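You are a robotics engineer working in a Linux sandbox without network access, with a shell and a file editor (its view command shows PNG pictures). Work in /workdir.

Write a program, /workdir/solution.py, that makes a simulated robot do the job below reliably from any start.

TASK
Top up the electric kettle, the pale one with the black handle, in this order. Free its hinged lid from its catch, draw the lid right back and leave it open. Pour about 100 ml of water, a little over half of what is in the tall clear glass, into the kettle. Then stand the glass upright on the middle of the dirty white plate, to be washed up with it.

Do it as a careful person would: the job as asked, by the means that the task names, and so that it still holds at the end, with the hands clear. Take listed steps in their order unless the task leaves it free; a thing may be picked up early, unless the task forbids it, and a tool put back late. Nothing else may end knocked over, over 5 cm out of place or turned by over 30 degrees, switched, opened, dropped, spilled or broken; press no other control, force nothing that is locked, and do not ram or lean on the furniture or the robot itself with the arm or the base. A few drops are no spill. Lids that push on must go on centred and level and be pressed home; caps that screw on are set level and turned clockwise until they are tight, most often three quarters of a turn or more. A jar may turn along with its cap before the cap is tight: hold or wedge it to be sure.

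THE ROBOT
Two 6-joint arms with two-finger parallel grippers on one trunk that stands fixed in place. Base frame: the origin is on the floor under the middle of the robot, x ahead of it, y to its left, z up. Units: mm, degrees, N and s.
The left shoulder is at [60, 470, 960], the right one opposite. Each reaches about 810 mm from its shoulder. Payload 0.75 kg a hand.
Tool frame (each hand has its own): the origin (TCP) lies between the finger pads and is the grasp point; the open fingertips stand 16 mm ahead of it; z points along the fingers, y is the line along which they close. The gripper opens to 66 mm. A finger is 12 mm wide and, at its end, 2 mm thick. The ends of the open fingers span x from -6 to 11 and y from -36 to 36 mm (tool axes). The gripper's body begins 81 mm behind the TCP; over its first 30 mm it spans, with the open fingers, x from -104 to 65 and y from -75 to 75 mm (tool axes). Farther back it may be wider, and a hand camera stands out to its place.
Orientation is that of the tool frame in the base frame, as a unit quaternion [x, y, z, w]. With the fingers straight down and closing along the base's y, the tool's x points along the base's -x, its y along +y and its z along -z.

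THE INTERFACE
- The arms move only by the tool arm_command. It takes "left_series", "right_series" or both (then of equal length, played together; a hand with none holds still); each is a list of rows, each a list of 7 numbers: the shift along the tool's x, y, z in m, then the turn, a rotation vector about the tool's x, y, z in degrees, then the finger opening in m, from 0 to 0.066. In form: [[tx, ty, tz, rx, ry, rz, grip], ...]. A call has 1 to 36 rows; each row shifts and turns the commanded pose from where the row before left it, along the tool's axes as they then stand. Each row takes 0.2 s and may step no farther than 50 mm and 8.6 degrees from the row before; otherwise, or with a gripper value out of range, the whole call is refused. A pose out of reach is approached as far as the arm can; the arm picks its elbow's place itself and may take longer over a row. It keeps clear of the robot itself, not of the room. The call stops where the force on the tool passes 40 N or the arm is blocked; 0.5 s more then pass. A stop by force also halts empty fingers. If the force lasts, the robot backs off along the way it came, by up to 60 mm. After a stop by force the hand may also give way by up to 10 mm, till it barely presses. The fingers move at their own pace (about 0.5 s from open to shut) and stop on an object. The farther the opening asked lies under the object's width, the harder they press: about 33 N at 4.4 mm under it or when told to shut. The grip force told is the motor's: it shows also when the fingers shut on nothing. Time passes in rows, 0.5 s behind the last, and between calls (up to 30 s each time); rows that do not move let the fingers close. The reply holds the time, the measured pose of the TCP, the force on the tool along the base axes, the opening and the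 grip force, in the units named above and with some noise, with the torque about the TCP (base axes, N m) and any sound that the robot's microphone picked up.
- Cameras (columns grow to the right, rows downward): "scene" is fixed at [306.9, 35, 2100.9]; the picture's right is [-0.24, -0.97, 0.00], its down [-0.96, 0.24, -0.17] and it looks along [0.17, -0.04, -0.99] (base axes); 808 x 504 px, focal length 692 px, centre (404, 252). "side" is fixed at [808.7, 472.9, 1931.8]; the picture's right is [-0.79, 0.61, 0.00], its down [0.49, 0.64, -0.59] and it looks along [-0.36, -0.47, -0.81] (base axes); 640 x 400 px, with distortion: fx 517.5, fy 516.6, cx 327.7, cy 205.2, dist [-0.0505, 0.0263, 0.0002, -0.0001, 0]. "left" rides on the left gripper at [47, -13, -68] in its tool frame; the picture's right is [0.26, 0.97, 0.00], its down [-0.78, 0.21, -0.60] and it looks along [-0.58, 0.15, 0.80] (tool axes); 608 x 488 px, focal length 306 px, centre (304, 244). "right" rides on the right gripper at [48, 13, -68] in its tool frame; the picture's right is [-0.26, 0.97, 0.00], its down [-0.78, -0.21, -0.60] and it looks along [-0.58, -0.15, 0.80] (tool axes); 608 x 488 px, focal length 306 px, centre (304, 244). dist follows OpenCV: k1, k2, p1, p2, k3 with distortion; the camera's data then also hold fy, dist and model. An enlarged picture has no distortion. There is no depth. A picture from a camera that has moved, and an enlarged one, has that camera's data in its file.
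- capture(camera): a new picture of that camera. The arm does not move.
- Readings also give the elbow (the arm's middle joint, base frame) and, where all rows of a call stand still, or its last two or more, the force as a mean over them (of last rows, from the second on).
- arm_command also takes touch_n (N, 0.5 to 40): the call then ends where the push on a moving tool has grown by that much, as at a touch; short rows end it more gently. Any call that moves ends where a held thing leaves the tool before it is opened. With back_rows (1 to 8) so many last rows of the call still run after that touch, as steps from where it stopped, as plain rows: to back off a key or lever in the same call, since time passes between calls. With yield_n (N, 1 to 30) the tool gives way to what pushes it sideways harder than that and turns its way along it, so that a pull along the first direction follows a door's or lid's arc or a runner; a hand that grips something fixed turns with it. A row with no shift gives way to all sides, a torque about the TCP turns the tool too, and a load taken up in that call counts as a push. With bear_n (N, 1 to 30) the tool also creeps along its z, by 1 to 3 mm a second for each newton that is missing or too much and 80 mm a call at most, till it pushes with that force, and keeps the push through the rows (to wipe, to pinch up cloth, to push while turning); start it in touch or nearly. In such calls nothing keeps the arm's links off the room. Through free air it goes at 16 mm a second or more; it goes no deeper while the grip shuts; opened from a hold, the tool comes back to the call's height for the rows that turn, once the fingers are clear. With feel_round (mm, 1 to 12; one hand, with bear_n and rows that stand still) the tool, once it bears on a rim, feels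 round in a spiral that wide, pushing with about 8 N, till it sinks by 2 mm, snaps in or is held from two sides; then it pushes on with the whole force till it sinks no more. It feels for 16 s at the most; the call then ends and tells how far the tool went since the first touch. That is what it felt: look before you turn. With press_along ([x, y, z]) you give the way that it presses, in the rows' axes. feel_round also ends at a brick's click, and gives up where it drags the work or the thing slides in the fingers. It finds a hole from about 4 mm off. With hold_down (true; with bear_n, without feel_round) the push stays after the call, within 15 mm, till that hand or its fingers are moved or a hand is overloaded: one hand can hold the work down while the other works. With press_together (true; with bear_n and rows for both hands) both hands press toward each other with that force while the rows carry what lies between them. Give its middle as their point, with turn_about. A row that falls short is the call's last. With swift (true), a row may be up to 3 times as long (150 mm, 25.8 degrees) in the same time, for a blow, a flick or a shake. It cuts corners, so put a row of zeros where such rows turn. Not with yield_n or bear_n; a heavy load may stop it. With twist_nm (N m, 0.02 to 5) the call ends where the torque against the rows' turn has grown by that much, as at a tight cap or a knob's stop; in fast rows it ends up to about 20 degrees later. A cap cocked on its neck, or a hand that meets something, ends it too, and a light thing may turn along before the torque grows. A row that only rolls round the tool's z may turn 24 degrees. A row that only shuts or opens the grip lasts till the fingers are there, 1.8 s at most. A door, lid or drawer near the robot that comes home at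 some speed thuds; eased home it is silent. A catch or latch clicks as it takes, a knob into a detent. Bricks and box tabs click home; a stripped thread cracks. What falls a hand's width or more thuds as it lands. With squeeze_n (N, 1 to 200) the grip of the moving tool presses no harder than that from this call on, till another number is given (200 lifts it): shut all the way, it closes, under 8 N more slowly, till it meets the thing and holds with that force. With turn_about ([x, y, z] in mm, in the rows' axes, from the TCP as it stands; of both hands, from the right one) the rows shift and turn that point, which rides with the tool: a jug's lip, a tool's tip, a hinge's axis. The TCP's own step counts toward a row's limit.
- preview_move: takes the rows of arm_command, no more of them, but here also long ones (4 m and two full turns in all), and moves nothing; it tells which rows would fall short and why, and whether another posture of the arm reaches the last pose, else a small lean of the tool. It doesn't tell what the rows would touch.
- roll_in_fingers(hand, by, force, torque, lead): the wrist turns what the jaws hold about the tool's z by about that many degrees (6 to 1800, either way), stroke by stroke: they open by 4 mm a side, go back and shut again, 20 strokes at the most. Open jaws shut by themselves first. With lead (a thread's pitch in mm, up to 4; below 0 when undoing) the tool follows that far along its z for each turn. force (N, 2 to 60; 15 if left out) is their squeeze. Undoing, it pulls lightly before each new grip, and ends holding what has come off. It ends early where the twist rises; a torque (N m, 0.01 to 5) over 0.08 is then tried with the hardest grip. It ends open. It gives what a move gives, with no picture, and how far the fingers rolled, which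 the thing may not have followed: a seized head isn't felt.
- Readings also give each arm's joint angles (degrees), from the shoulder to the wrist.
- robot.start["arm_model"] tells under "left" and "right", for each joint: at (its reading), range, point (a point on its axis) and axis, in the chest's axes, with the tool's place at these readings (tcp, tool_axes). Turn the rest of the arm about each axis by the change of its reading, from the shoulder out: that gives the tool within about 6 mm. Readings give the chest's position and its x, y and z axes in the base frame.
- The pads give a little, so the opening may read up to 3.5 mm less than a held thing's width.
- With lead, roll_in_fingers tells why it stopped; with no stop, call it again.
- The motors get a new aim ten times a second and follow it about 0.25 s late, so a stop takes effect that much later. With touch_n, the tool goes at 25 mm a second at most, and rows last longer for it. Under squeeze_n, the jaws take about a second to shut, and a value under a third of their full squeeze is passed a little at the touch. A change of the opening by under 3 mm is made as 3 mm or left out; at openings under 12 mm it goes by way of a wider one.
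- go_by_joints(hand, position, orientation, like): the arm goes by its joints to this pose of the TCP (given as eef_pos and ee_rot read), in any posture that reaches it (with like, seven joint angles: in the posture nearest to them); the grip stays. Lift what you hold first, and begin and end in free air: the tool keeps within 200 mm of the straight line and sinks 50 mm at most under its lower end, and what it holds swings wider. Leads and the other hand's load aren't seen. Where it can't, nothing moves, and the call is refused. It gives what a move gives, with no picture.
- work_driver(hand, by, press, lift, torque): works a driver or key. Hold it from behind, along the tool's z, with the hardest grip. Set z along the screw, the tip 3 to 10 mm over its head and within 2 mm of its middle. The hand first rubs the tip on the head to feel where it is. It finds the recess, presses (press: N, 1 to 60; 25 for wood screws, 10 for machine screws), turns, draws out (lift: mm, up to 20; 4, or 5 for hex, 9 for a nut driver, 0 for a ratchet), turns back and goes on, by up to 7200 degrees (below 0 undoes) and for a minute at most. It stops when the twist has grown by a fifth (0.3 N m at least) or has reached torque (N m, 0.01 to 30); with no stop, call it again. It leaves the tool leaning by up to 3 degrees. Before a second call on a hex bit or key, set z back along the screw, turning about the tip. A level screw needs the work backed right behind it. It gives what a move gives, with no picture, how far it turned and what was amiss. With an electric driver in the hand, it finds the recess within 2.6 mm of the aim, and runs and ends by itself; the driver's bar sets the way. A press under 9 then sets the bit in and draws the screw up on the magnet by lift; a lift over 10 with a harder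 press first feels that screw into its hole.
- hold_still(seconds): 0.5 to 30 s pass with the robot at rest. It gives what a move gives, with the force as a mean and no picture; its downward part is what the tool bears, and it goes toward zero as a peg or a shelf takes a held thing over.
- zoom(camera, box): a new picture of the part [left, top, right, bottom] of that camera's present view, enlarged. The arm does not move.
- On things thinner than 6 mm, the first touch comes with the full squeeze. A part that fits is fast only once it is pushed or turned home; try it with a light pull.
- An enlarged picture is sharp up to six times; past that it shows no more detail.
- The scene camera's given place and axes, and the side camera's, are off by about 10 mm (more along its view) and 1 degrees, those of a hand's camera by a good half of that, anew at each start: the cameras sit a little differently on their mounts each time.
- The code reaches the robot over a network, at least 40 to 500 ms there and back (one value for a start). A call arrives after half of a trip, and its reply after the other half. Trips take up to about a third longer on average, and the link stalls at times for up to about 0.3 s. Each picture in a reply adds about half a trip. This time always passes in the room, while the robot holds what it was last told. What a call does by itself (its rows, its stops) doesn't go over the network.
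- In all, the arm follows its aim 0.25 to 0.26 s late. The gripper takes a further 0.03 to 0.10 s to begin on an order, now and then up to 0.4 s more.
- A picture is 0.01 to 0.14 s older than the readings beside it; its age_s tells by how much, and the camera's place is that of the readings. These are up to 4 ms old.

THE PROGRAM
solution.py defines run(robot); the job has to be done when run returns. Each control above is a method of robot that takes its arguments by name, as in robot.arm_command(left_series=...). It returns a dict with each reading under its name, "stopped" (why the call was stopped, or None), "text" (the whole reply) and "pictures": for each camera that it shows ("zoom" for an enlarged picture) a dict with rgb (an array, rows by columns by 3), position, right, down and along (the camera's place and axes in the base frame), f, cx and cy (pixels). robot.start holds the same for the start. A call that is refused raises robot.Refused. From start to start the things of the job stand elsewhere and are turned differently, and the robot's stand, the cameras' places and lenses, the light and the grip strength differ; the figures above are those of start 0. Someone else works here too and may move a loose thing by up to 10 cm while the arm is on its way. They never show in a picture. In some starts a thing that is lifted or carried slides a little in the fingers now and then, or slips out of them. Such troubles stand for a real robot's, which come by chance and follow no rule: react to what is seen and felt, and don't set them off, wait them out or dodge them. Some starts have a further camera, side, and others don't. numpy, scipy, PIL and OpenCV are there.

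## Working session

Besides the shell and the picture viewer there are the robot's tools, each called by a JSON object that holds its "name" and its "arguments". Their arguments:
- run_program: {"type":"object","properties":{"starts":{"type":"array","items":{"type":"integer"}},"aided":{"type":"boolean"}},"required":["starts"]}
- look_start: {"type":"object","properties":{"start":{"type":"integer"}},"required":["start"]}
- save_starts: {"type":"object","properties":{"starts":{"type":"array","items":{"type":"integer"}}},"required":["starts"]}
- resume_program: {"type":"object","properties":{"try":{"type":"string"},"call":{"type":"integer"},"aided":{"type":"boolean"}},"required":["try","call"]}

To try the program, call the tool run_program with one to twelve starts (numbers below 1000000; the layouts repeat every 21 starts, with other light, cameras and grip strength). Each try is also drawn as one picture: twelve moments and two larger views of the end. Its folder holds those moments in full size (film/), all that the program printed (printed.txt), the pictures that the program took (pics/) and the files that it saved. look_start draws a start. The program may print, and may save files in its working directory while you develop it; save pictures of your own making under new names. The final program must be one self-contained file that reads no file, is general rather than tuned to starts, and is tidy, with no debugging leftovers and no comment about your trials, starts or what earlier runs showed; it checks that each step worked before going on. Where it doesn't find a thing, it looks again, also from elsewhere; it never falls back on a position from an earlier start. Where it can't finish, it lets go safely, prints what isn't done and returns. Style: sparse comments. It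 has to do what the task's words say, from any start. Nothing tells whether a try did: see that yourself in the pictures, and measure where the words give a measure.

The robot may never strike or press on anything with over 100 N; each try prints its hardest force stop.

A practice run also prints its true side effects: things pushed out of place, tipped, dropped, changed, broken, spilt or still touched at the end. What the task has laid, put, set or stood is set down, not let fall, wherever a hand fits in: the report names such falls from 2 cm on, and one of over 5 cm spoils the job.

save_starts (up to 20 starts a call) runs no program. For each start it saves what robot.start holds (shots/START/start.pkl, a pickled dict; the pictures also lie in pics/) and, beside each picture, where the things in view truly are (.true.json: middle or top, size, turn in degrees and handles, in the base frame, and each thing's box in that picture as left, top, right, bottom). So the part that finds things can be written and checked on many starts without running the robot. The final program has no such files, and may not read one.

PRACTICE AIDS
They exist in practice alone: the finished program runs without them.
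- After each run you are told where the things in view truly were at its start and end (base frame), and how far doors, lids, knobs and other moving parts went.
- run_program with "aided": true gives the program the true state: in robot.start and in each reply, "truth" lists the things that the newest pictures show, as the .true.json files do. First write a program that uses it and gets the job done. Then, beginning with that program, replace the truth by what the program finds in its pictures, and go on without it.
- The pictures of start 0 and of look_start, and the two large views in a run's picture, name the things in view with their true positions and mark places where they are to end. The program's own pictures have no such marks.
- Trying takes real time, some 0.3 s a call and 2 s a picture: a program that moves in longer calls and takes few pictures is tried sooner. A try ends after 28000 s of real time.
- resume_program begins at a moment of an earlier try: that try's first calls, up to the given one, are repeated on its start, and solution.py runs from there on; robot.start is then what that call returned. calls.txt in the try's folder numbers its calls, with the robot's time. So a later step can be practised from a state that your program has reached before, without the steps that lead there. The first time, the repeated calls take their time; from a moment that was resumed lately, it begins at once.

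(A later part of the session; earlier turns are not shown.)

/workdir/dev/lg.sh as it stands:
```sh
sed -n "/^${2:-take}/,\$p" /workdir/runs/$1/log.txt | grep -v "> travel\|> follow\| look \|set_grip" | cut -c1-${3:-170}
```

View /workdir/runs/035_start1090/film.png

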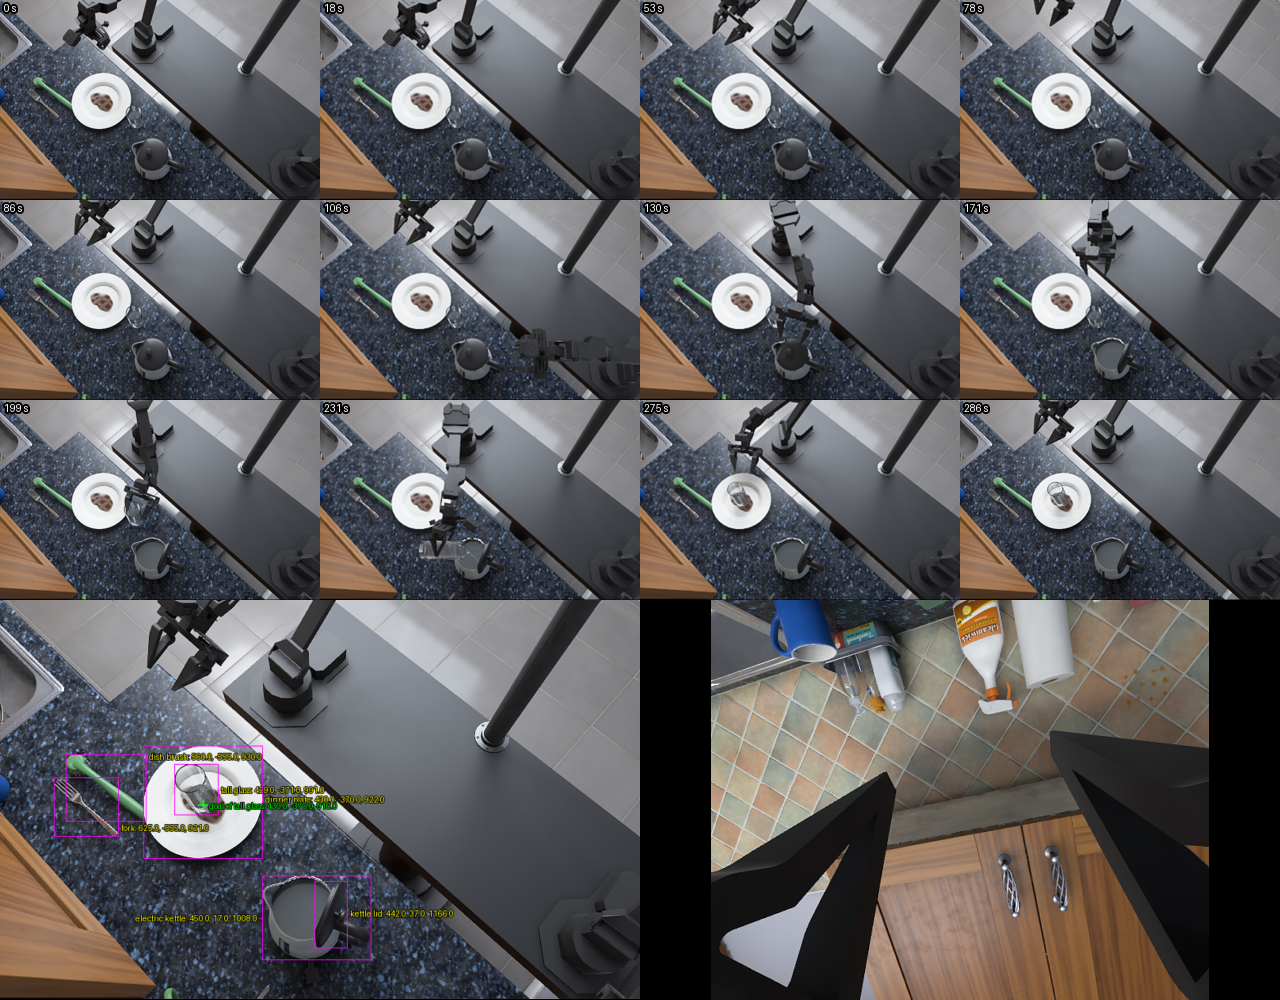

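```bash
cd /workdir; sh dev/lg.sh 035_start1102 | cut -c1-200 | tail -90; cat dev/ml.py; python3 dev/amt.py 035
```

```text
  #60 held_outline [565.8  57.1 960.2   0.1   0.5  -0. ] sharp 0.13 
  -> see_load [(([ 3.5,  1. , -1.6]), ([-55.5,  -0.1, -14.3]), 59.1)]
  -> settle ('right', ([45.9, 45.6, 59.6, -2.2, -0.3,  1.8]), ([ 0.8, -1.2,  0.6]), ([-0.1, -0.5,  0.3]), 'lead', ([-1.2, 12.1,  4.3]))
pick_up left
see_glass left
  #62 glass_outline [575.2  63.6 913.5   0.    0.    0. ] sharp 0.25 
  #63 level 46.2 ml 81.9 score 0.37
grasp left -30 [578.4  73.1 913.5]
  #65 glass_outline [574.   64.  911.3   0.    0.    0. ] sharp 0.23 
  #67 glass_outline [574.2  63.7 911.2   0.    0.    0. ] sharp 0.20 
  #69 glass_outline [574.5  63.3 912.1   0.    0.    0. ] sharp 0.19 
  -> settle ('left', ([ -25. ,   31.9,   88.3, -103.1,   41.6,  120.1]), ([-0.7, -0.9,  0.8]), ([-0.1, -0.2, -0.4]), 'lead', ([-1.2, 12.8, -4.3]))
  #71 held_outline [575.3  62.5 913.1   0.4  -0.8  -0. ] sharp 0.18 
  -> see_load [(([ 4. , -0.1,  4. ]), ([-55.6,  -0.3, -13.9]), 60.2)]
  #73 held_outline [577.8  72.4 954.8   0.4  -0.3  -0. ] sharp 0.15 
  -> see_load [(([ 3.8, -0. ,  3.9]), ([-55.5,  -0.2, -14.3]), 60.2)]
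  -> water_seen (None, np.float64(175.9), 0.0)
line_up left
  likeness 1.0
carry left
  #75 held_outline [ 556.7   90.1 1116.8    2.5    1.1    0. ] sharp 0.16 
  -> see_load [(([2. , 0.2, 3.1]), ([-55.9,  -0.4, -12.4]), 60.2)]
  #77 held_outline [ 415.   236.5 1229.9    2.4    1.     0. ] sharp 0.15 
  -> see_load [(([0.4, 0.3, 4.2]), ([-55.9,   0.2, -12.7]), 60.2)]
  #79 held_outline [ 369.2  281.8 1118.2    2.2   -0.1   -0. ] sharp 0.19 
  -> see_load [(([2.3, 0.2, 4.6]), ([-55.7,  -0.2, -13.4]), 60.2)]
  #81 held_outline [ 389.5  268.6 1025.3    1.8   -0.3    0. ] sharp 0.20 
  -> see_load [(([3.5, 0.2, 4.6]), ([-55.7,   0. , -13.6]), 60.2)]
  #83 held_outline [ 389.1  268.7 1025.8    2.    -0.4   -0. ] sharp 0.20 
  -> see_load [(([2.8, 0.2, 4.6]), ([-55.7,  -0.1, -13.4]), 60.2)]
tip left <<run_path>.Pour object at 0x7f5108f78650> 78.1405808560521
  likeness 1.0
  #85 held_outline [ 391.9  280.8 1126.6   57.9   -7.8   -0.1] sharp 0.15 
  -> see_load [(([2.9, 0. , 4.7]), ([-55.4,   0.4, -14.7]), 60.2)]
  -> settle ('left', ([-37.9,  -5.9,  80.4,   0.5,  78.8,  50.5]), ([-1.2,  0.1,  2.3]), ([-0.1,  0.2,  0.3]), 'lead', ([-1.2,  8.8, -4.3]))
line_up left <<run_path>.Pour object at 0x7f5108f78650>
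  #87 held_outline [ 391.3  265.6 1021.4   -1.1   -1.    -0. ] sharp 0.16 
  #88 level 46.2 ml 81.9 score 0.41
  -> see_load [(([6.2, 0. , 6.4]), ([-54.8,   0.3, -16.9]), 60.3)]
  -> water_seen (None, np.float64(81.9), 78.22158911385498)
stand_glass
take right
set_down left [ 330.9 -140.   910. ]
carry left
  #90 held_outline [ 360.   287.6 1149.8    0.8   -0.6   -0. ] sharp 0.15 
  -> see_load [(([ 6.1, -0.1,  6.7]), ([-54.7,   0. , -17. ]), 60.3)]
  #92 held_outline [ 330.1  277.7 1250.3   -0.7    1.3    0. ] sharp 0.12 
  -> see_load [(([9. , 0.9, 9.5]), ([-54.8,   1.8, -16.8]), 60.5)]
  #94 held_outline [ 316.3  113.7 1250.8    0.2    1.2   -0. ] sharp 0.12 
  -> see_load [(([10. ,  0.1,  9.7]), ([-54.8,   1.1, -16.7]), 60.5)]
  #96 held_outline [ 304.8  -53.3 1241.6   -3.2   -1.6    0. ] sharp 0.19 
  -> see_load [(([20.7, -0.1, 11.9]), ([-53.6,   0.5, -20.3]), 60.6)]
carry left
  #98 held_outline [ 317.4  -93.3 1097.7   -0.6   -1.     0. ] sharp 0.18 
  -> see_load [(([23.6, -0. , 12.9]), ([-53.1,  -0.2, -21.6]), 60.6)]
  #100 held_outline [ 330.9 -139.7  961.8    0.    -0.5    0. ] sharp 0.19 
  -> see_load [(([22.3, -0.1, 12.3]), ([-53.4,  -0.3, -20.9]), 60.6)]
  -> settle ('left', ([-76.6,  35.2,  69.8,  74. ,  38.8, -88.3]), ([-0.3,  1. ,  0.5]), ([ 0. , -0.2,  0.7]), 'lead', ([ 1.2, 14.6,  4.3]))
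pick_up right
see_glass right
  #102 glass_outline [ 331.  -143.1  910.5    0.     0.     0. ] sharp 0.27 
  #103 level 51.5 ml 95.0 score 0.48
grasp right -30 [ 331.  -143.1  910.5]
  #105 glass_outline [ 330.6 -143.3  911.5    0.     0.     0. ] sharp 0.23 
  #107 glass_outline [ 330.3 -143.2  911.3    0.     0.     0. ] sharp 0.24 
  #109 glass_outline [ 330.2 -143.2  911.3    0.     0.     0. ] sharp 0.20 
  -> settle ('right', ([  76. ,   -0.9,  141.2, -110.1,   56.1,  141.8]), ([ 0. , -0.1, -0.6]), ([-0.3, -0.2, -0.2]), 'lead', ([-1.2,  7.8, -4.3]))
  #111 held_outline [ 332.8 -141.6  911.4    0.1   -0.8   -0. ] sharp 0.16 
  -> see_load [(([1.1, 0.5, 3.6]), ([-55.3,   0.4, -14.9]), 60.2)]
  #113 held_outline [ 333.  -141.6  962.2    0.7   -0.6    0. ] sharp 0.17 
  -> see_load [(([1.3, 0.4, 4. ]), ([-55.3,   0.1, -14.9]), 60.2)]
  #114 find_plate [ 438.8 -383.2  932.     0.     0.     0. ] 1.10
  -> plate_from_above [ 424.7 -372.4  914.3    0.     0.     0. ]
set_down right [ 424.6 -372.4  920.3] <bound method Job.plate_middle of <<run_path>.Job object at 0x7f5109230590>>
carry right
  #116 held_outline [ 298.1 -176.  1080.7    0.8    0.4    0. ] sharp 0.13 
  -> see_load [(([7.2, 0.6, 3.1]), ([-55.3,  -0.5, -14.9]), 60.2)]
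  #118 held_outline [ 329.  -250.9 1100.3    0.4   -0.6   -0. ] sharp 0.14 
  -> see_load [(([3.4, 0.1, 4. ]), ([-55.1,  -0.1, -15.6]), 60.2)]
  #120 held_outline [ 425.4 -372.5  965.6    0.7   -0.9    0. ] sharp 0.16 
  -> see_load [(([ 7.1, -0.3,  5. ]), ([-54.9,  -0.5, -16.6]), 60.2)]
  #121 find_plate [ 441.1 -377.7  943.5    0.     0.     0. ] 1.09
  -> plate_from_above [ 424.9 -372.1  914.3    0.     0.     0. ]
  -> settle ('right', ([  -9.5,  -11.3,  141.5,  100. ,   52.1, -129.4]), ([-1.2,  0.8,  2. ]), ([ 0. , -0.2,  0.7]), 'lead', ([1.2, 7.5, 4.3]))
see_glass right
  #123 glass_outline [ 425.  -373.5  917.5    0.     0.     0. ] sharp 0.26 
  #124 level 50.2 ml 91.9 score 0.74
  #125 find_plate [ 438.9 -383.   932.3    0.     0.     0. ] 1.11
  -> plate_from_above [ 424.7 -372.3  914.3    0.     0.     0. ]
  likeness 0.99
import sys,glob,pickle; sys.path.insert(0,'/workdir/dev')
import numpy as np, cv2
from sol import *
def view(r):
    v=View(dict(rgb=cv2.imdecode(r['png'],1),f=r['f'],cx=r['centre'][0],cy=r['centre'][1],position=r['eye'],right=r['axes'][:,0],down=r['axes'][:,1],along=r['axes'][:,2]))
    v.clear=np.unpackbits(r['clear'])[:v.clear.size].reshape(v.clear.shape).astype(np.float32); return v
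if __name__=='__main__':
  for d in sorted(glob.glob(f'/workdir/runs/{sys.argv[1]}_*')):
    L=pickle.load(open(d+'/views.pkl','rb')); o=[]
    for r in L:
        if r['name']=='level_outline':
            m=f"{water_ml(r['pose'][2]-r['glass'][2]):.0f}"
            o.append(m if np.linalg.norm(r['eye']-r['glass'][:3])>150 else f'[{m}]')
    print(d[-12:],*o)
1071 l 78.1 78.4 poured 98 resid -5 [ -0.4 -12.9] [ -0.6 -13.5] [ -0.5 -13. ] g [ 1. -8.  5.] [-24.1   6.2  80.3  32.4  42.2  45.2]
1072 l 78.1 78.3 poured 100 resid -2 [ -1.4 -14.5] [ -1.4 -14.3] [ -0.2 -15.1] g [ 1. -8.  5.] [-13.5  16.3  67.4 -11.9  39.6  97.8]
1073 l 78.1 78.2 poured 91 resid -10 [ -0.  -13.6] [ -0.1 -14.7] [  0.2 -14. ] g [ 1. -9.  3.] [  1.9   8.8  83.2 -66.9  46.  157. ]
1074 l 77.9 78.3 poured 102 resid -3 [ -0.4 -14.6] [ -0.2 -17.3] [ -0.1 -17.3] g [ 0. -8.  5.] [-23.5   4.9  81.6  37.8  46.5  40.6]
1075 l 78.0 78.3 poured 98 resid -5 [  0.6 -13.2] [  0.3 -13.4] [  0.4 -13.1] g [1. 9. 3.] [-32.1  -7.  105.9 -74.9  61.7   9.4]
1076 l 78.2 78.3 poured 102 resid +1 [ -0.2 -13.7] [ -0.1 -13.6] [ -0.2 -14.3] g [1. 9. 3.] [ -44.5   -4.3  103.    58.3   16.9 -143.6]
1077 l 78.2 78.2 poured 107 resid +7 [ -0.  -13.3] [ -0.2 -14.8] [ -0.7 -14.6] g [0. 7. 7.] [-27.7  14.7  56.7 -29.9  71.8 -47.7]
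1078 r 78.1 78.2 poured 105 resid +4 [ -0.4 -14.6] [ -0. -15.] [ -0.3 -14.6] g [ 1. -9.  3.] [ 72.3  10.2  84.7 -34.7  15.5 118.7]
1081 l 78.1 78.3 poured 93 resid -7 [  0.1 -14.3] [ -0.9 -13.3] [ -0.2 -14.3] g [ 2. -9.  3.] [-25.    4.9  89.2 -69.8  48.4 160.3]
1090 r 78.2 78.3 poured 106 resid +5 [  0.5 -12.9] [  0.5 -16.1] [  0.7 -14.1] g [1. 8. 5.] [ 41.5  17.3  65.4 -15.6  40.8 -67.3]
1091 r 77.9 77.9 poured 102 resid +2 [ -0.4 -13.6] [ -0.1 -16.8] [ -0.  -17.4] g [ 1. -9.  3.] [61.  23.1 61.6 51.6 37.3 27.4]
1102 l 78.1 78.2 poured 83 resid -17 [ -0.1 -13.4] [  0.4 -14.7] [  0.3 -16.9] g [-0. -4.  9.] [-47.8   3.6  64.7  18.2  95.7  48.8]
```

```bash
cd /workdir; cat src/a_base.py src/b_see.py
```

```text
"""Top up the kettle: open its lid, pour in 100 ml from the glass, stand the glass on the plate.

Units are mm and degrees. A thing's pose is a row: place of its foot (3), rotation vector (3)
and, for the kettle, the angle of its lid. A tool pose is (TCP, axes).
"""
import contextlib
import functools
import itertools

import cv2
import numpy as np
from scipy import ndimage as ndi
from scipy.optimize import least_squares
from scipy.spatial.transform import Rotation as Rot

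COUNTER = 910.0
SIDE_WALL = 640.0
WIDE = 66.0
POUR_ML = 100.0
CLINGING_ML = 6.0   # stays in the tipped glass beyond what its shape holds
UP = np.array([0.0, 0.0, 1.0])
RNG = np.random.default_rng(0)


class Trouble(Exception):
    """A step did not work."""


class Short(Trouble):
    """An arm fell short of a pose without meeting anything."""


def unit(v):
    return v / np.maximum(np.linalg.norm(v, axis=-1, keepdims=True), 1e-9)


def xyz(x, y, z):
    return np.stack(np.broadcast_arrays(x, y, z), -1).astype(float)


def spin(degrees):
    return Rot.from_rotvec(np.array(degrees, float), degrees=True).as_matrix()


def turn_of(R):
    return Rot.from_matrix(R).as_rotvec(degrees=True)


def rz(degrees):
    c, s = np.cos(np.radians(degrees)), np.sin(np.radians(degrees))
    return np.array([[c, -s, 0], [s, c, 0], [0, 0, 1]])


def ry(degrees):
    c, s = np.cos(np.radians(degrees)), np.sin(np.radians(degrees))
    return np.array([[c, 0, s], [0, 1, 0], [-s, 0, c]])


def aim(yaw, pitch, roll=0.0):
    """Tool axes with the fingers toward yaw and pitched down; unrolled, the camera is underneath."""
    return rz(yaw) @ ry(90 + pitch) @ rz(roll)


def bearing(v):
    return np.degrees(np.arctan2(v[1], v[0]))


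def wrapped(degrees):
    return (degrees + 180) % 360 - 180


def erect(axis, yaw):
    """Tool axes with the fingers toward yaw that set a given axis of the tool upright."""
    return aim(yaw, np.degrees(np.arcsin(-axis[2])), bearing([-axis[0], axis[1]]))


def apart(a, b):
    return float(np.hypot(a[0] - b[0], a[1] - b[1]))


# ---------------------------------------------------------------- shapes of the things

# Kettle: x toward the handle, z up from the foot.
RIM = 196.0
LID_OPEN = 82.0
HINGE = np.array([58.5, 0, 199])
KNOB = np.array([-15.5, 0, 222.2])
HANDLE = xyz([64, 85, 100, 121, 123, 125, 101, 80], 0, [178, 178, 178, 164, 110, 65, 46, 40])
GLASS_TOP, GLASS_FLOOR, GLASS_WALL = 150.0, 13.0, 2.3
GRIP_HEIGHT, GRIP_PITCH = 68.0, 14.0
PLATE_FLOOR = 6.0


def kettle_radius(z):
    return 79 - 0.1145 * (z - 20)


def glass_radius(z):
    return 30 + 0.01 * z


def water_ml(level=GLASS_TOP, tilt=0.0):
    """What the glass holds up to a level, or at most at a tilt."""
    z = np.linspace(GLASS_FLOOR, level, 200)
    r = glass_radius(z) - GLASS_WALL
    c = ((r[-1] - (GLASS_TOP - z) / np.tan(np.radians(max(tilt, 1e-3)))) / r).clip(-1, 1) if tilt else -1
    return float(np.mean(r ** 2 * (np.arccos(c) - c * np.sqrt(1 - c * c))) * (level - GLASS_FLOOR) / 1000)


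def kept_at(tilt):
    return water_ml(tilt=tilt) + CLINGING_ML


def tilt_keeping(ml):
    tilts = np.arange(90, 20, -0.5)
    return float(np.interp(ml, [kept_at(t) for t in tilts], tilts))


def swing(points, angle):
    """Points (1 or M, ..., 3) of the shut lid, with the lid opened by each of M angles."""
    a = np.radians(angle).reshape((-1,) + (1,) * (points.ndim - 2))
    u, v, w = np.moveaxis(points - HINGE, -1, 0)
    return HINGE + xyz(u * np.cos(a) + w * np.sin(a), v, w * np.cos(a) - u * np.sin(a))


# ---------------------------------------------------------------- matching outlines in pictures

K = 6   # points to a stroke of an outline


class View:
    """A picture with the place and axes of its camera."""

    def __init__(self, picture):
        self.rgb = np.asarray(picture['rgb'])[..., :3]
        self.f = picture['f']
        self.centre = np.array([picture['cx'], picture['cy']])
        self.eye = np.array(picture['position'], float)
        self.axes = np.array([picture[k] for k in ('right', 'down', 'along')], float).T
        self.clear = np.ones(self.rgb.shape[:2], np.float32)
        self.blurs = {}

    def pixels(self, d):
        return d[..., :2] / np.maximum(d[..., 2:], 5) * self.f + self.centre

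    def project(self, points):
        return self.pixels((points - self.eye) @ self.axes)

    def on_counter(self, pose, height):
        """A pose slid to the counter along the line of sight to a height in the thing."""
        sight = pose[:3] + height * UP - self.eye
        return np.r_[pose[:3] + sight * (COUNTER - pose[2]) / sight[2], pose[3:]]

    def hide(self, points):
        cv2.fillConvexPoly(self.clear, cv2.convexHull(self.project(points).astype(np.int32)), 0)

    def blurred(self, sigma):
        if sigma not in self.blurs:
            self.blurs[sigma] = np.log(cv2.GaussianBlur(self.rgb.astype(np.float32), (0, 0), sigma) + 15)
        return self.blurs[sigma]

    def plain(self):
        rough = cv2.GaussianBlur(np.abs((self.blurred(1) - self.blurred(3)).mean(-1)), (0, 0), 2)
        return 1 / (1 + (rough / 0.025) ** 2)

    def grain(self):
        """The direction of edges however faint, as vectors at twice the angle of their normals."""
        gx, gy = (cv2.Sobel(self.blurred(0.8), cv2.CV_32F, *order, scale=1 / 8) for order in ((1, 0), (0, 1)))
        parts = cv2.GaussianBlur(np.stack([gx * gx - gy * gy, 2 * gx * gy, gx * gx + gy * gy], -1).mean(2), (0, 0), 1)
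        return parts[..., :2] / (parts[..., 2:] + 4e-6)

    def scales(self, pose, mm):
        """Blurs from that many mm at the thing down to a pixel."""
        first = max(1.5, mm * self.f / np.linalg.norm(pose[:3] + 100 * UP - self.eye))
        return [round(s, 1) for s in np.geomspace(first, 1, 2 + int(np.log2(first)))]

    def across(self, uv, sigma):
        """Mean log colours left of, on and right of each stroke."""
        t = unit(uv[..., -1:, :] - uv[..., :1, :])
        n = np.stack([-t[..., 1], t[..., 0]], -1) * (1.3 * sigma + 0.3)
        return [np.einsum('mgkc->mgc', sample(self.blurred(sigma), uv + s * n)) / K for s in (-1, 0, 1)]

    def edge_strength(self, uv, sigma):
        """How well each stroke lies on a step or a thin line, from 0 to 1; hidden ones count as plain."""
        a, b, c = self.across(uv, sigma)
        e = np.sqrt(np.einsum('mgc->mg', (a - c) ** 2 + 0.6 * (a + c - 2 * b) ** 2) / 3)
        shown = sample(self.clear, uv[:, :, K // 2], cv2.BORDER_CONSTANT)
        return shown * e / (e + 0.15) + 0.3 * (1 - shown)

    def shade(self, x, points, sigma):
        return sample(self.blurred(sigma), self.project(x[:, None, :3] + points)).mean(1)


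def sample(image, uv, border=cv2.BORDER_REPLICATE):
    grid = (uv.reshape(len(uv), -1, 2) - 0.5).astype(np.float32)
    return cv2.remap(image, grid, None, cv2.INTER_LINEAR, borderMode=border).reshape(uv.shape[:-1] + image.shape[2:])


def steps(a, b, strokes):
    return a + (b - a) * (np.arange(strokes * K).reshape(strokes, K) + 0.5) / (strokes * K)


def ring(r, z, strokes, half=np.pi):
    t = steps(-half, half, strokes)
    return xyz(r * np.cos(t), r * np.sin(t), z)


def flanks(eye, radius, low, high, strokes):
    """The two side edges of an upright cone, seen from each eye."""
    cos = radius(eye[:, 2]) / np.hypot(eye[:, 0], eye[:, 1]).clip(1e-6)
    t = np.arctan2(eye[:, 1], eye[:, 0])[:, None] + np.arccos(cos.clip(-1, 1))[:, None] * [-1, 1]
    t, z = t[:, :, None, None], steps(low, high, strokes)
    sides = xyz(radius(z) * np.cos(t), radius(z) * np.sin(t), z)
    return sides.reshape(len(eye), -1, K, 3), (np.abs(cos) < 1)[:, None]


def facing(eye, strokes, rise=0.115):
    mid = strokes[..., K // 2, :]
    return ((unit(mid * [1, 1, 0]) + rise * UP) * (eye[:, None] - mid)).sum(-1) > 0


def gather(eye, *parts):
    strokes = [np.broadcast_to(s, (len(eye),) + s.shape[-3:]) for s, _ in parts]
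    weights = [np.broadcast_to(w, s.shape[:2]) for s, (_, w) in zip(strokes, parts)]
    return np.concatenate(strokes, 1), np.concatenate(weights, 1).astype(float)


def glass_outline(eye, x):
    floor, foot = ring(29.7, 14.2, 16), ring(28.8, 1, 12)
    return gather(eye, flanks(eye, glass_radius, 15, 148, 9), (ring(30.7, 149.2, 16), 1),
                  (floor, 1.5 * facing(eye, floor)), (foot, 0.4 * facing(eye, foot)))


def held_outline(eye, x):
    """From close by, the inner wall shows too above the water."""
    return gather(eye, glass_outline(eye, x), flanks(eye, lambda z: glass_radius(z) - GLASS_WALL, 95, 140, 3))


def plate_outline(eye, x):
    return gather(eye, (ring(134, 24, 36), 1))


def body_outline(eye, x):
    base = ring(78.2, 18, 10)
    return gather(eye, flanks(eye, kettle_radius, 25, 165, 3), (base, facing(eye, base)), (ring(58, 194, 10), 1))


def spouted(strokes):
    grow = 1 + 0.336 * (1 - np.abs(np.arctan2(strokes[..., 1], -strokes[..., 0])) / 0.59).clip(0) ** 1.8
    return strokes * xyz(grow, grow, 1)


def past_body(eye, strokes):
    mid = strokes[..., K // 2, :]
    p = mid[:, :, None] + unit(eye[:, None] - mid)[:, :, None] * np.array([[10], [30], [60], [100], [150]])
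    return ~((np.hypot(p[..., 0], p[..., 1]) < kettle_radius(p[..., 2]) - 2) & (p[..., 2] < RIM - 1)).any(-1)


def lid_outline(eye, x):
    lid, shut = x[:, 6], x[:, 6:7] < 8
    eye = swing(eye[:, None], -lid)[:, 0]
    edge, front = ring(58, 199.6, 14, 2.39), xyz(-42.5, steps(-35, 35, 4), 198.5)
    to_eye = unit(eye - KNOB)
    wide = unit(np.cross(UP, to_eye))
    tall = np.cross(to_eye, wide) * np.sqrt(4.2 ** 2 + (11.2 ** 2 - 4.2 ** 2) * to_eye[:, 2:] ** 2)
    t = steps(0, 2 * np.pi, 8)[..., None]
    knob = KNOB + 11.2 * wide[:, None, None] * np.cos(t) + tall[:, None, None] * np.sin(t)
    return gather(eye, (swing(edge[None], lid), ~shut | ~facing(eye, edge, -0.3)), (swing(front[None], lid), 1),
                  (swing(knob, lid), 0.7 * (eye[:, 2:] > 190)))


def kettle_outline(eye, x):
    base, band, rim = ring(78.2, 18, 20), spouted(ring(58.3, 192.4, 24)), spouted(ring(58.4, RIM, 24))
    run = np.diff(HANDLE, axis=0)
    bar = HANDLE[:-1, None] + run[:, None] * steps(0, 1, 1)[..., None]
    out = 11 * unit(np.cross(run, eye[:, None] - HANDLE[1:]))[:, :, None]
    bar = np.concatenate([bar + out, bar - out], 1)
    return gather(
        eye, flanks(eye, kettle_radius, 25, 165, 6), (base, facing(eye, base)), (band, facing(eye, band)),
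        (rim, np.where(rim[:, K // 2, 0] < -44, 1, 0.6 * (x[:, 6:7] >= 8)) * ~facing(eye, rim, -0.3)),
        lid_outline(eye, x), (bar, past_body(eye, bar)))


def body_shade(view, x, sigma):
    d = view.eye - x[:, :3]
    t, z = np.arctan2(d[:, 1:2], d[:, :1]) + np.tile([-0.9, -0.3, 0.3, 0.9], 2), np.repeat([70, 140], 4)
    return view.shade(x, xyz(kettle_radius(z) * np.cos(t), kettle_radius(z) * np.sin(t), z), sigma)


def kettle_colours(view, x, sigma):
    """A pale body under a dark top."""
    dark = view.shade(x, ring(35, 198, 2).reshape(-1, 3), sigma)
    return 0.3 * (body_shade(view, x, sigma).min(1) - dark.max(1)).clip(-0.5, 0.7)


def dark_parts(view, x, sigma):
    """Lid and handle are dark and plain, unlike the speckled counter."""
    R = spin(x[:, 3:6])
    bar = np.broadcast_to((HANDLE[1:6] + HANDLE[2:7]) / 2, (len(x), 5, 3))
    shown = past_body(np.einsum('mji,mj->mi', R, view.eye - x[:, :3]), np.repeat(bar[:, :, None], K, 2))
    points = np.concatenate([swing(ring(30, 203, 1), x[:, 6]), bar], 1)
    uv = view.project(x[:, None, :3] + points @ R.transpose(0, 2, 1))
    darker = body_shade(view, x, sigma).mean(1)[:, None] - sample(view.blurred(sigma), uv).mean(-1)
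    fit = (2 * darker - 0.8).clip(0, 1) * (0.3 + 0.7 * sample(view.plain, uv)) - 0.4
    return 0.15 * (fit * sample(view.clear, uv, cv2.BORDER_CONSTANT) * np.c_[np.ones((len(x), K)), shown]).mean(1)


def plate_colours(view, x, sigma):
    """A white dish with a stain, on the dark counter."""
    rings = ring(105, 18, 4), ring(160, 0, 4), ring(20, 6, 4)
    white, around, stain = (view.shade(x, points.reshape(-1, 3), sigma) for points in rings)
    return 0.3 * (white.min(1) - around.max(1)).clip(-0.5, 0.7) + 0.2 * (white.min(1) - stain[:, 2]).clip(0, 0.3)


def far_rim(eye, x):
    return gather(eye, (ring(30.7, 149.2, 24, 1.9) @ rz(bearing(-eye[0])).T, 1))


def rim_grain(view, x, sigma):
    """The glass's rim is faint among bright highlights, but the picture's grain runs along it."""
    uv, _ = drawn(view, far_rim, x)
    u, v = np.moveaxis(unit(uv[..., -1:, :] - uv[..., :1, :]), -1, 0)
    along = (sample(view.grain, uv, cv2.BORDER_CONSTANT) * np.stack([v * v - u * u, -2 * u * v], -1)).sum(-1)
    return 0.18 * (along.clip(0) ** 6).mean((1, 2))


def drawn(view, outline, x):
    """Pixels and weights of an outline's strokes for each pose in x."""
    R = spin(x[:, 3:6])
    eye = np.einsum('mji,mj->mi', R, view.eye - x[:, :3])
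    strokes, weight = outline(eye, x)
    d = (strokes.reshape(len(x), -1, 3) - eye[:, None]) @ (R.transpose(0, 2, 1) @ view.axes)
    return view.pixels(d).reshape(strokes.shape[:3] + (2,)), weight


def matcher(view, outline, extra=None):
    def score(x, sigma):
        uv, weight = drawn(view, outline, x)
        value = (view.edge_strength(uv, sigma) * weight).sum(1) / weight.sum(1).clip(1e-6)
        return value + extra(view, x, sigma) if extra else value
    return score


def sharpness(view, outline, pose, share=0.4):
    """How much better the outline lies where it is than a few pixels aside; less where not that share of it shows."""
    uv, weight = drawn(view, outline, pose[None])
    t = np.linspace(0, 2 * np.pi, 12, endpoint=False)
    aside = view.edge_strength(uv + 9 * np.stack([np.cos(t), np.sin(t)], 1)[:, None, None], 1).mean(0)
    shown = weight[0] * sample(view.clear, uv[:, :, K // 2], cv2.BORDER_CONSTANT)[0]
    return float(((view.edge_strength(uv, 1)[0] - aside) * shown).sum() / max(shown.sum(), share * weight.sum(), 1))


def peaks(score, x, sigma, count, gap):
    """The best rows of x that lie apart from each other."""
    value = np.concatenate([score(x[i:i + 800], sigma) for i in range(0, len(x), 800)])
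    out = []
    while len(out) < count and np.isfinite(value.max()):
        out.append(x[value.argmax()])
        value[np.linalg.norm(x - out[-1], axis=1) < gap] = -np.inf
    return out


def climb(score, seeds, spread, sigmas, count=160):
    """Cross-entropy search from each seed through ever sharper pictures; gives the best pose and its score."""
    free = np.flatnonzero(spread)
    spread = np.array(spread, float)[free]
    share = np.log(count // 10 + 0.5) - np.log(np.arange(count // 10) + 1)
    share /= share.sum()
    fits = []
    for seed in seeds:
        x, cov = np.array(seed, float), np.eye(len(free))
        for sigma in np.repeat(sigmas, 4):
            d = RNG.standard_normal((count, len(free))) @ np.linalg.cholesky(cov).T
            tries = np.tile(x, (count, 1))
            tries[:, free] += d * spread
            value = score(tries, sigma) - 0.002 * (((tries - seed)[:, free] / spread) ** 2).sum(1)
            best = np.argsort(-value)[:len(share)]
            x = share @ tries[best]
            cov = 0.3 * cov + 0.7 * (d[best].T * share) @ d[best] + 1e-7 * np.eye(len(free))
        fits.append((x, float(score(x[None], sigmas[-1])[0])))
    return max(fits, key=lambda fit: fit[1])


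def spots(centre, reach, step):
    t = np.arange(-reach, reach + 0.1, step)
    dx, dy = (a.ravel() for a in np.meshgrid(t, t))
    x = np.tile(np.array(centre, float), (len(dx), 1))
    x[:, :2] += np.stack([dx, dy], 1)
    return x[np.hypot(dx, dy) <= reach + 0.1]


def find_plate(view, near, reach, rise):
    score, sigmas = matcher(view, plate_outline, plate_colours), view.scales(near, 7)
    return climb(score, peaks(score, spots(near, reach, 9), sigmas[0], 3, 40), [6, 6, rise, 0, 0, 0], sigmas, 80)


def find_body(view, near, reach):
    score, sigmas = matcher(view, body_outline, kettle_colours), view.scales(near, 4.5)
    return climb(score, peaks(score, spots(near, reach, 7), sigmas[0], 4, 40), [5, 5, 4, 0, 0, 0, 0], sigmas, 80)


def fit_kettle(view, near, rise):
    score = matcher(view, kettle_outline)
    return climb(score, [near] * 3, [4, 4, rise, 0, 0, 3, 4 * (near[6] > 0)], view.scales(near, 2.5))[0]


def find_kettle(view, body, rise, known=None):
    """The kettle's pose from the rough place of its body, open or shut; it is most likely turned as it is known."""
    match, sigmas = matcher(view, kettle_outline, dark_parts), view.scales(body, 2.5)

    def score(x, sigma):
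        return match(x, sigma) + (0 if known is None else 0.04 * np.exp(-(wrapped(x[:, 5] - known[5]) / 8) ** 2))

    def best(lid):
        grid = body + list(itertools.product((-3, 0, 3), (-3, 0, 3), (-4, 0, 4), [0], [0], range(0, 360, 6), [lid]))
        fits = [climb(score, [seed], [3, 3, rise, 0, 0, 4, 4 * (lid > 0)], sigmas, 120)
                for seed in peaks(score, grid, sigmas[0], 7, 18)]
        return fit_kettle(view, max(fits, key=lambda fit: fit[1])[0], rise)

    # A shut lid's outline fits the open rim too, so an open lid counts by its own edges.
    poses = np.array([best(0), best(LID_OPEN)])
    return poses[np.argmax(score(poses, 1) + [0.015, 0.5 * sharpness(view, lid_outline, poses[1])])]


def alike(a, b):
    """Whether two poses of the kettle agree."""
    return apart(a, b) < 20 and abs(wrapped(a[5] - b[5])) < 12 and abs(a[6] - b[6]) < 20


def likeness(then, now, points):
    """Correlation of the fine detail in two pictures of a fixed camera, within the outline of points."""
    inside = cv2.fillConvexPoly(np.zeros_like(now.clear), cv2.convexHull(now.project(points).astype(np.int32)), 1) > 0
    a, b = ((view.blurred(1) - view.blurred(3)).mean(-1)[inside] for view in (then, now))
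    return float(np.corrcoef(a, b)[0, 1])


def find_glass(view, near, reach, free):
    score, sigmas = matcher(view, glass_outline), view.scales(near, 2)
    x = spots(near, reach, 3)
    x = x[free(x[:, :3])]
    if not len(x):
        return near
    return climb(score, peaks(score, x, sigmas[0], 8, 10), [2.5, 2.5, 3.5, 0, 0, 0], sigmas, 100)[0]


def fit_held_glass(view, near, grip, between):
    """The pose of the glass in the fingers, from where it last sat; between is the line along which they close."""
    score, axis = matcher(view, held_outline, rim_grain), spin(near[3:]) @ UP
    between = unit(between - axis * (between @ axis))
    frame = np.array([axis, between, np.cross(axis, between)])

    def poses(x):
        turn = x[:, 3:] @ frame[1:]
        return np.c_[grip + np.einsum('mij,mj->mi', spin(turn), near[:3] - grip + x[:, :3] @ frame), near[3:] + turn]

    def likely(x, sigma):
        change = np.log1p((x / [4, 1, 4, 1.5, 1]) ** 2) @ [2, 1, 1, 1, 1]
        risen = (GRIP_HEIGHT + 1 + (near[:3] - grip) @ axis + x[:, 0]).clip(0)  # it can only slide down
        return score(poses(x), sigma) - 0.003 * change - 0.002 * risen ** 2 - (x[:, 0] < -61)

    grid = np.array(list(itertools.product(np.arange(-60, 12, 1.5), [0], range(-9, 10, 3), range(-12, 13, 4), [0])))
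    seeds = [np.zeros(5)] + peaks(likely, grid, 2, 6, 5)
    return poses(climb(likely, seeds, [1.5, 0.7, 2, 2, 0.7], (2, 1.3, 1))[0][None])[0]


LEVELS = np.arange(22, 118, 0.25)


def level_outline(eye, x):
    near, far = ring(29.3, 0, 36), ring(28.3, 0, 36)
    return gather(eye, (near, facing(eye, near, 0)), (far, ~facing(eye, far, 0) & (eye[:, 2:] > 0)))


def level_scores(view, glass):
    """For each height in an upright glass, how well the water's edge fits there."""
    x = np.pad(glass[:3] + LEVELS[:, None] * spin(glass[3:])[:, 2], ((0, 0), (0, 3)))
    return ndi.gaussian_filter1d(matcher(view, level_outline)(x, 1), 2)


# ---------------------------------------------------------------- where a hand camera truly is

def nominal_mount(side):
    along = unit(np.array([-0.576, 0.154 * side, 0.803]))
    right = unit(np.cross(along, UP))
    return np.array([47.2, -12.7 * side, -67.8]), np.stack([right, np.cross(along, right), along], 1)


def finger_points(points, opening):
    """Points given from one finger's pad, on both fingers in the tool frame."""
    return [(np.array(points, float) + [0, opening / 2, 0]) * [1, s, 1] for s in (1, -1)]


def finger_edges(opening):
    out = []
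    for ends, strokes in (([(-1.6, 0, 16), (-21.3, 5.4, -40)], 8), ([(8.55, 0, 16), (-1.6, 0, 16)], 2),
                          ([(14.6, 14.9, -14), (8.55, 2, 16)], 6)):
        for (a, b), way in zip(finger_points(ends, opening), (1, -1)):
            out.append(a + (b - a) * steps(0.05, 0.95, strokes)[:, ::way, None])
    return np.concatenate(out)


def fit_mount(views, side):
    """Place and axes of a hand's camera in the tool frame, from the dark fingers' outlines, and the score."""
    eye, axes = nominal_mount(side)

    def score(x, sigma):
        total = 0
        for view, opening in views:
            d = finger_edges(opening).reshape(-1, 3) - (eye + x[:, :3] @ axes.T)[:, None]
            uv = view.pixels(d @ (spin(x[:, 3:]) @ axes)).reshape(len(x), -1, K, 2)
            inside, _, outside = view.across(uv, sigma)
            step = (np.exp(outside) - np.exp(inside)).mean(-1)
            total = total + (step / (np.abs(step) + 50)).mean(1)
        return total / len(views)

    t = np.arange(-12, 12.1, 1.5)
    grid = np.pad(np.stack(np.meshgrid(t, t, 2 * t), -1).reshape(-1, 3), ((0, 0), (0, 3)))
    x, value = climb(score, peaks(score, grid, 4, 5, 5), [1.5, 1.5, 3, 0.35, 0.35, 0.35], (3, 1.8, 1, 0.7))
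    return (eye + axes @ x[:3], spin(x[3:]) @ axes), value


def thin_lines(view):
    """Pixels on thin bright lines, with the lines' directions."""
    g = np.log(view.rgb[..., 2].astype(np.float32) + 12)
    gx, gy, xx, xy, yy = (ndi.gaussian_filter(g, 1.3, order=o) for o in ((0, 1), (1, 0), (0, 2), (1, 1), (2, 0)))
    half, angle = np.hypot((xx - yy) / 2, xy), 0.5 * np.arctan2(-2 * xy, yy - xx)
    bend, nx, ny = (xx + yy) / 2 - half, np.cos(angle), np.sin(angle)
    t = -(gx * nx + gy * ny) / np.minimum(bend, -1e-9)
    on = (bend < -0.008) & (np.abs(bend + 2 * half) < -0.45 * bend) & (np.abs(t * nx) < 0.5) & (np.abs(t * ny) < 0.5)
    on &= (ndi.minimum_filter(g, 9) > np.log(47)) & (view.clear > 0)
    v, u = np.nonzero(on)
    return np.stack([u + (t * nx)[on], v + (t * ny)[on]], 1) + 0.5, np.stack([-ny[on], nx[on]], 1)


def fit_tiles(view):
    """From the wall's diagonal 100 mm tiles: the turn that sets the camera's axes right, and the wall's x."""
    diagonals = np.array([[0, 1, 1], [0, 1, -1]]) / np.sqrt(2)
    uv, run = thin_lines(view)
    ray = unit(np.c_[(uv - view.centre) / view.f, np.ones(len(uv))] @ view.axes.T)
    plane = unit(np.cross(ray, run @ view.axes[:, :2].T))
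    miss = np.abs(plane @ diagonals.T) / np.sqrt(1.0001 - (ray @ diagonals.T) ** 2)
    keep = (miss.min(1) < 0.25) & (ray[:, 0] > 0.4) & (ray[:, 2] > -0.45)
    ray, family = ray[keep], miss.argmin(1)[keep]
    if len(ray) < 300:
        return None
    across = diagonals[1 - family]

    # The right turn makes both families of joints periodic on the wall.
    t = np.arange(-9, 9.1, 1.5)
    turns = np.stack(np.meshgrid(t, t, t), -1).reshape(-1, 3)
    turns = spin(turns[np.linalg.norm(turns, axis=1) < 10.6])
    few = slice(None, None, max(1, len(ray) // 1200))
    r = ray[few] @ turns.transpose(0, 2, 1)
    bins = np.round((r * across[few]).sum(2) / r[..., 0] * 128).astype(int) % 1024
    bins += 1024 * family[few] + 2048 * np.arange(len(turns))[:, None]
    rates = np.fft.rfftfreq(1024, 1 / 128)
    band = (rates > 3.2) & (rates < 12.5)
    waves = np.fft.rfft(np.bincount(bins.ravel(), minlength=2048 * len(turns)).reshape(-1, 2, 1024))[..., band]
    power = np.sqrt(np.abs(waves)).sum(1) / rates[band] ** 0.05
    i, j = np.unravel_index(power.argmax(), power.shape)
    E, rate, phase = turns[i], rates[band][j], -np.angle(waves[i, :, j]) / (2 * np.pi)

    for k in range(24):
        r = ray @ E.T
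        w = (r * across).sum(1) / r[:, 0]
        slope = (across - w[:, None] * [1, 0, 0]) / r[:, :1]
        px = view.f / rate / np.linalg.norm(slope, axis=1)
        off = ((w * rate - phase[family] + 0.5) % 1 - 0.5) * px
        J = np.c_[np.cross(r, slope) * rate, w, family - 1, -family] * px[:, None]
        weight = (1 - (off / max(1.4, 8 * 0.8 ** k)) ** 2).clip(0) ** 2
        H = J.T @ (J * weight[:, None]) + 1e-6 * np.eye(6)
        d = -np.linalg.solve(H, J.T @ (weight * off))
        E, rate, phase = spin(np.degrees(d[:3])) @ E, rate + d[3], phase + d[4:]
    hits = np.bincount(family[np.abs(off) < 1], minlength=2)
    doubt = np.degrees(np.sqrt(np.diag(np.linalg.inv(H))[:3].max()))
    if hits.min() < 120 or hits.sum() < 0.2 * len(ray) or doubt > 0.3 or not 3 < rate < 13:
        return None
    return E, view.eye[0] + 100 * rate
```

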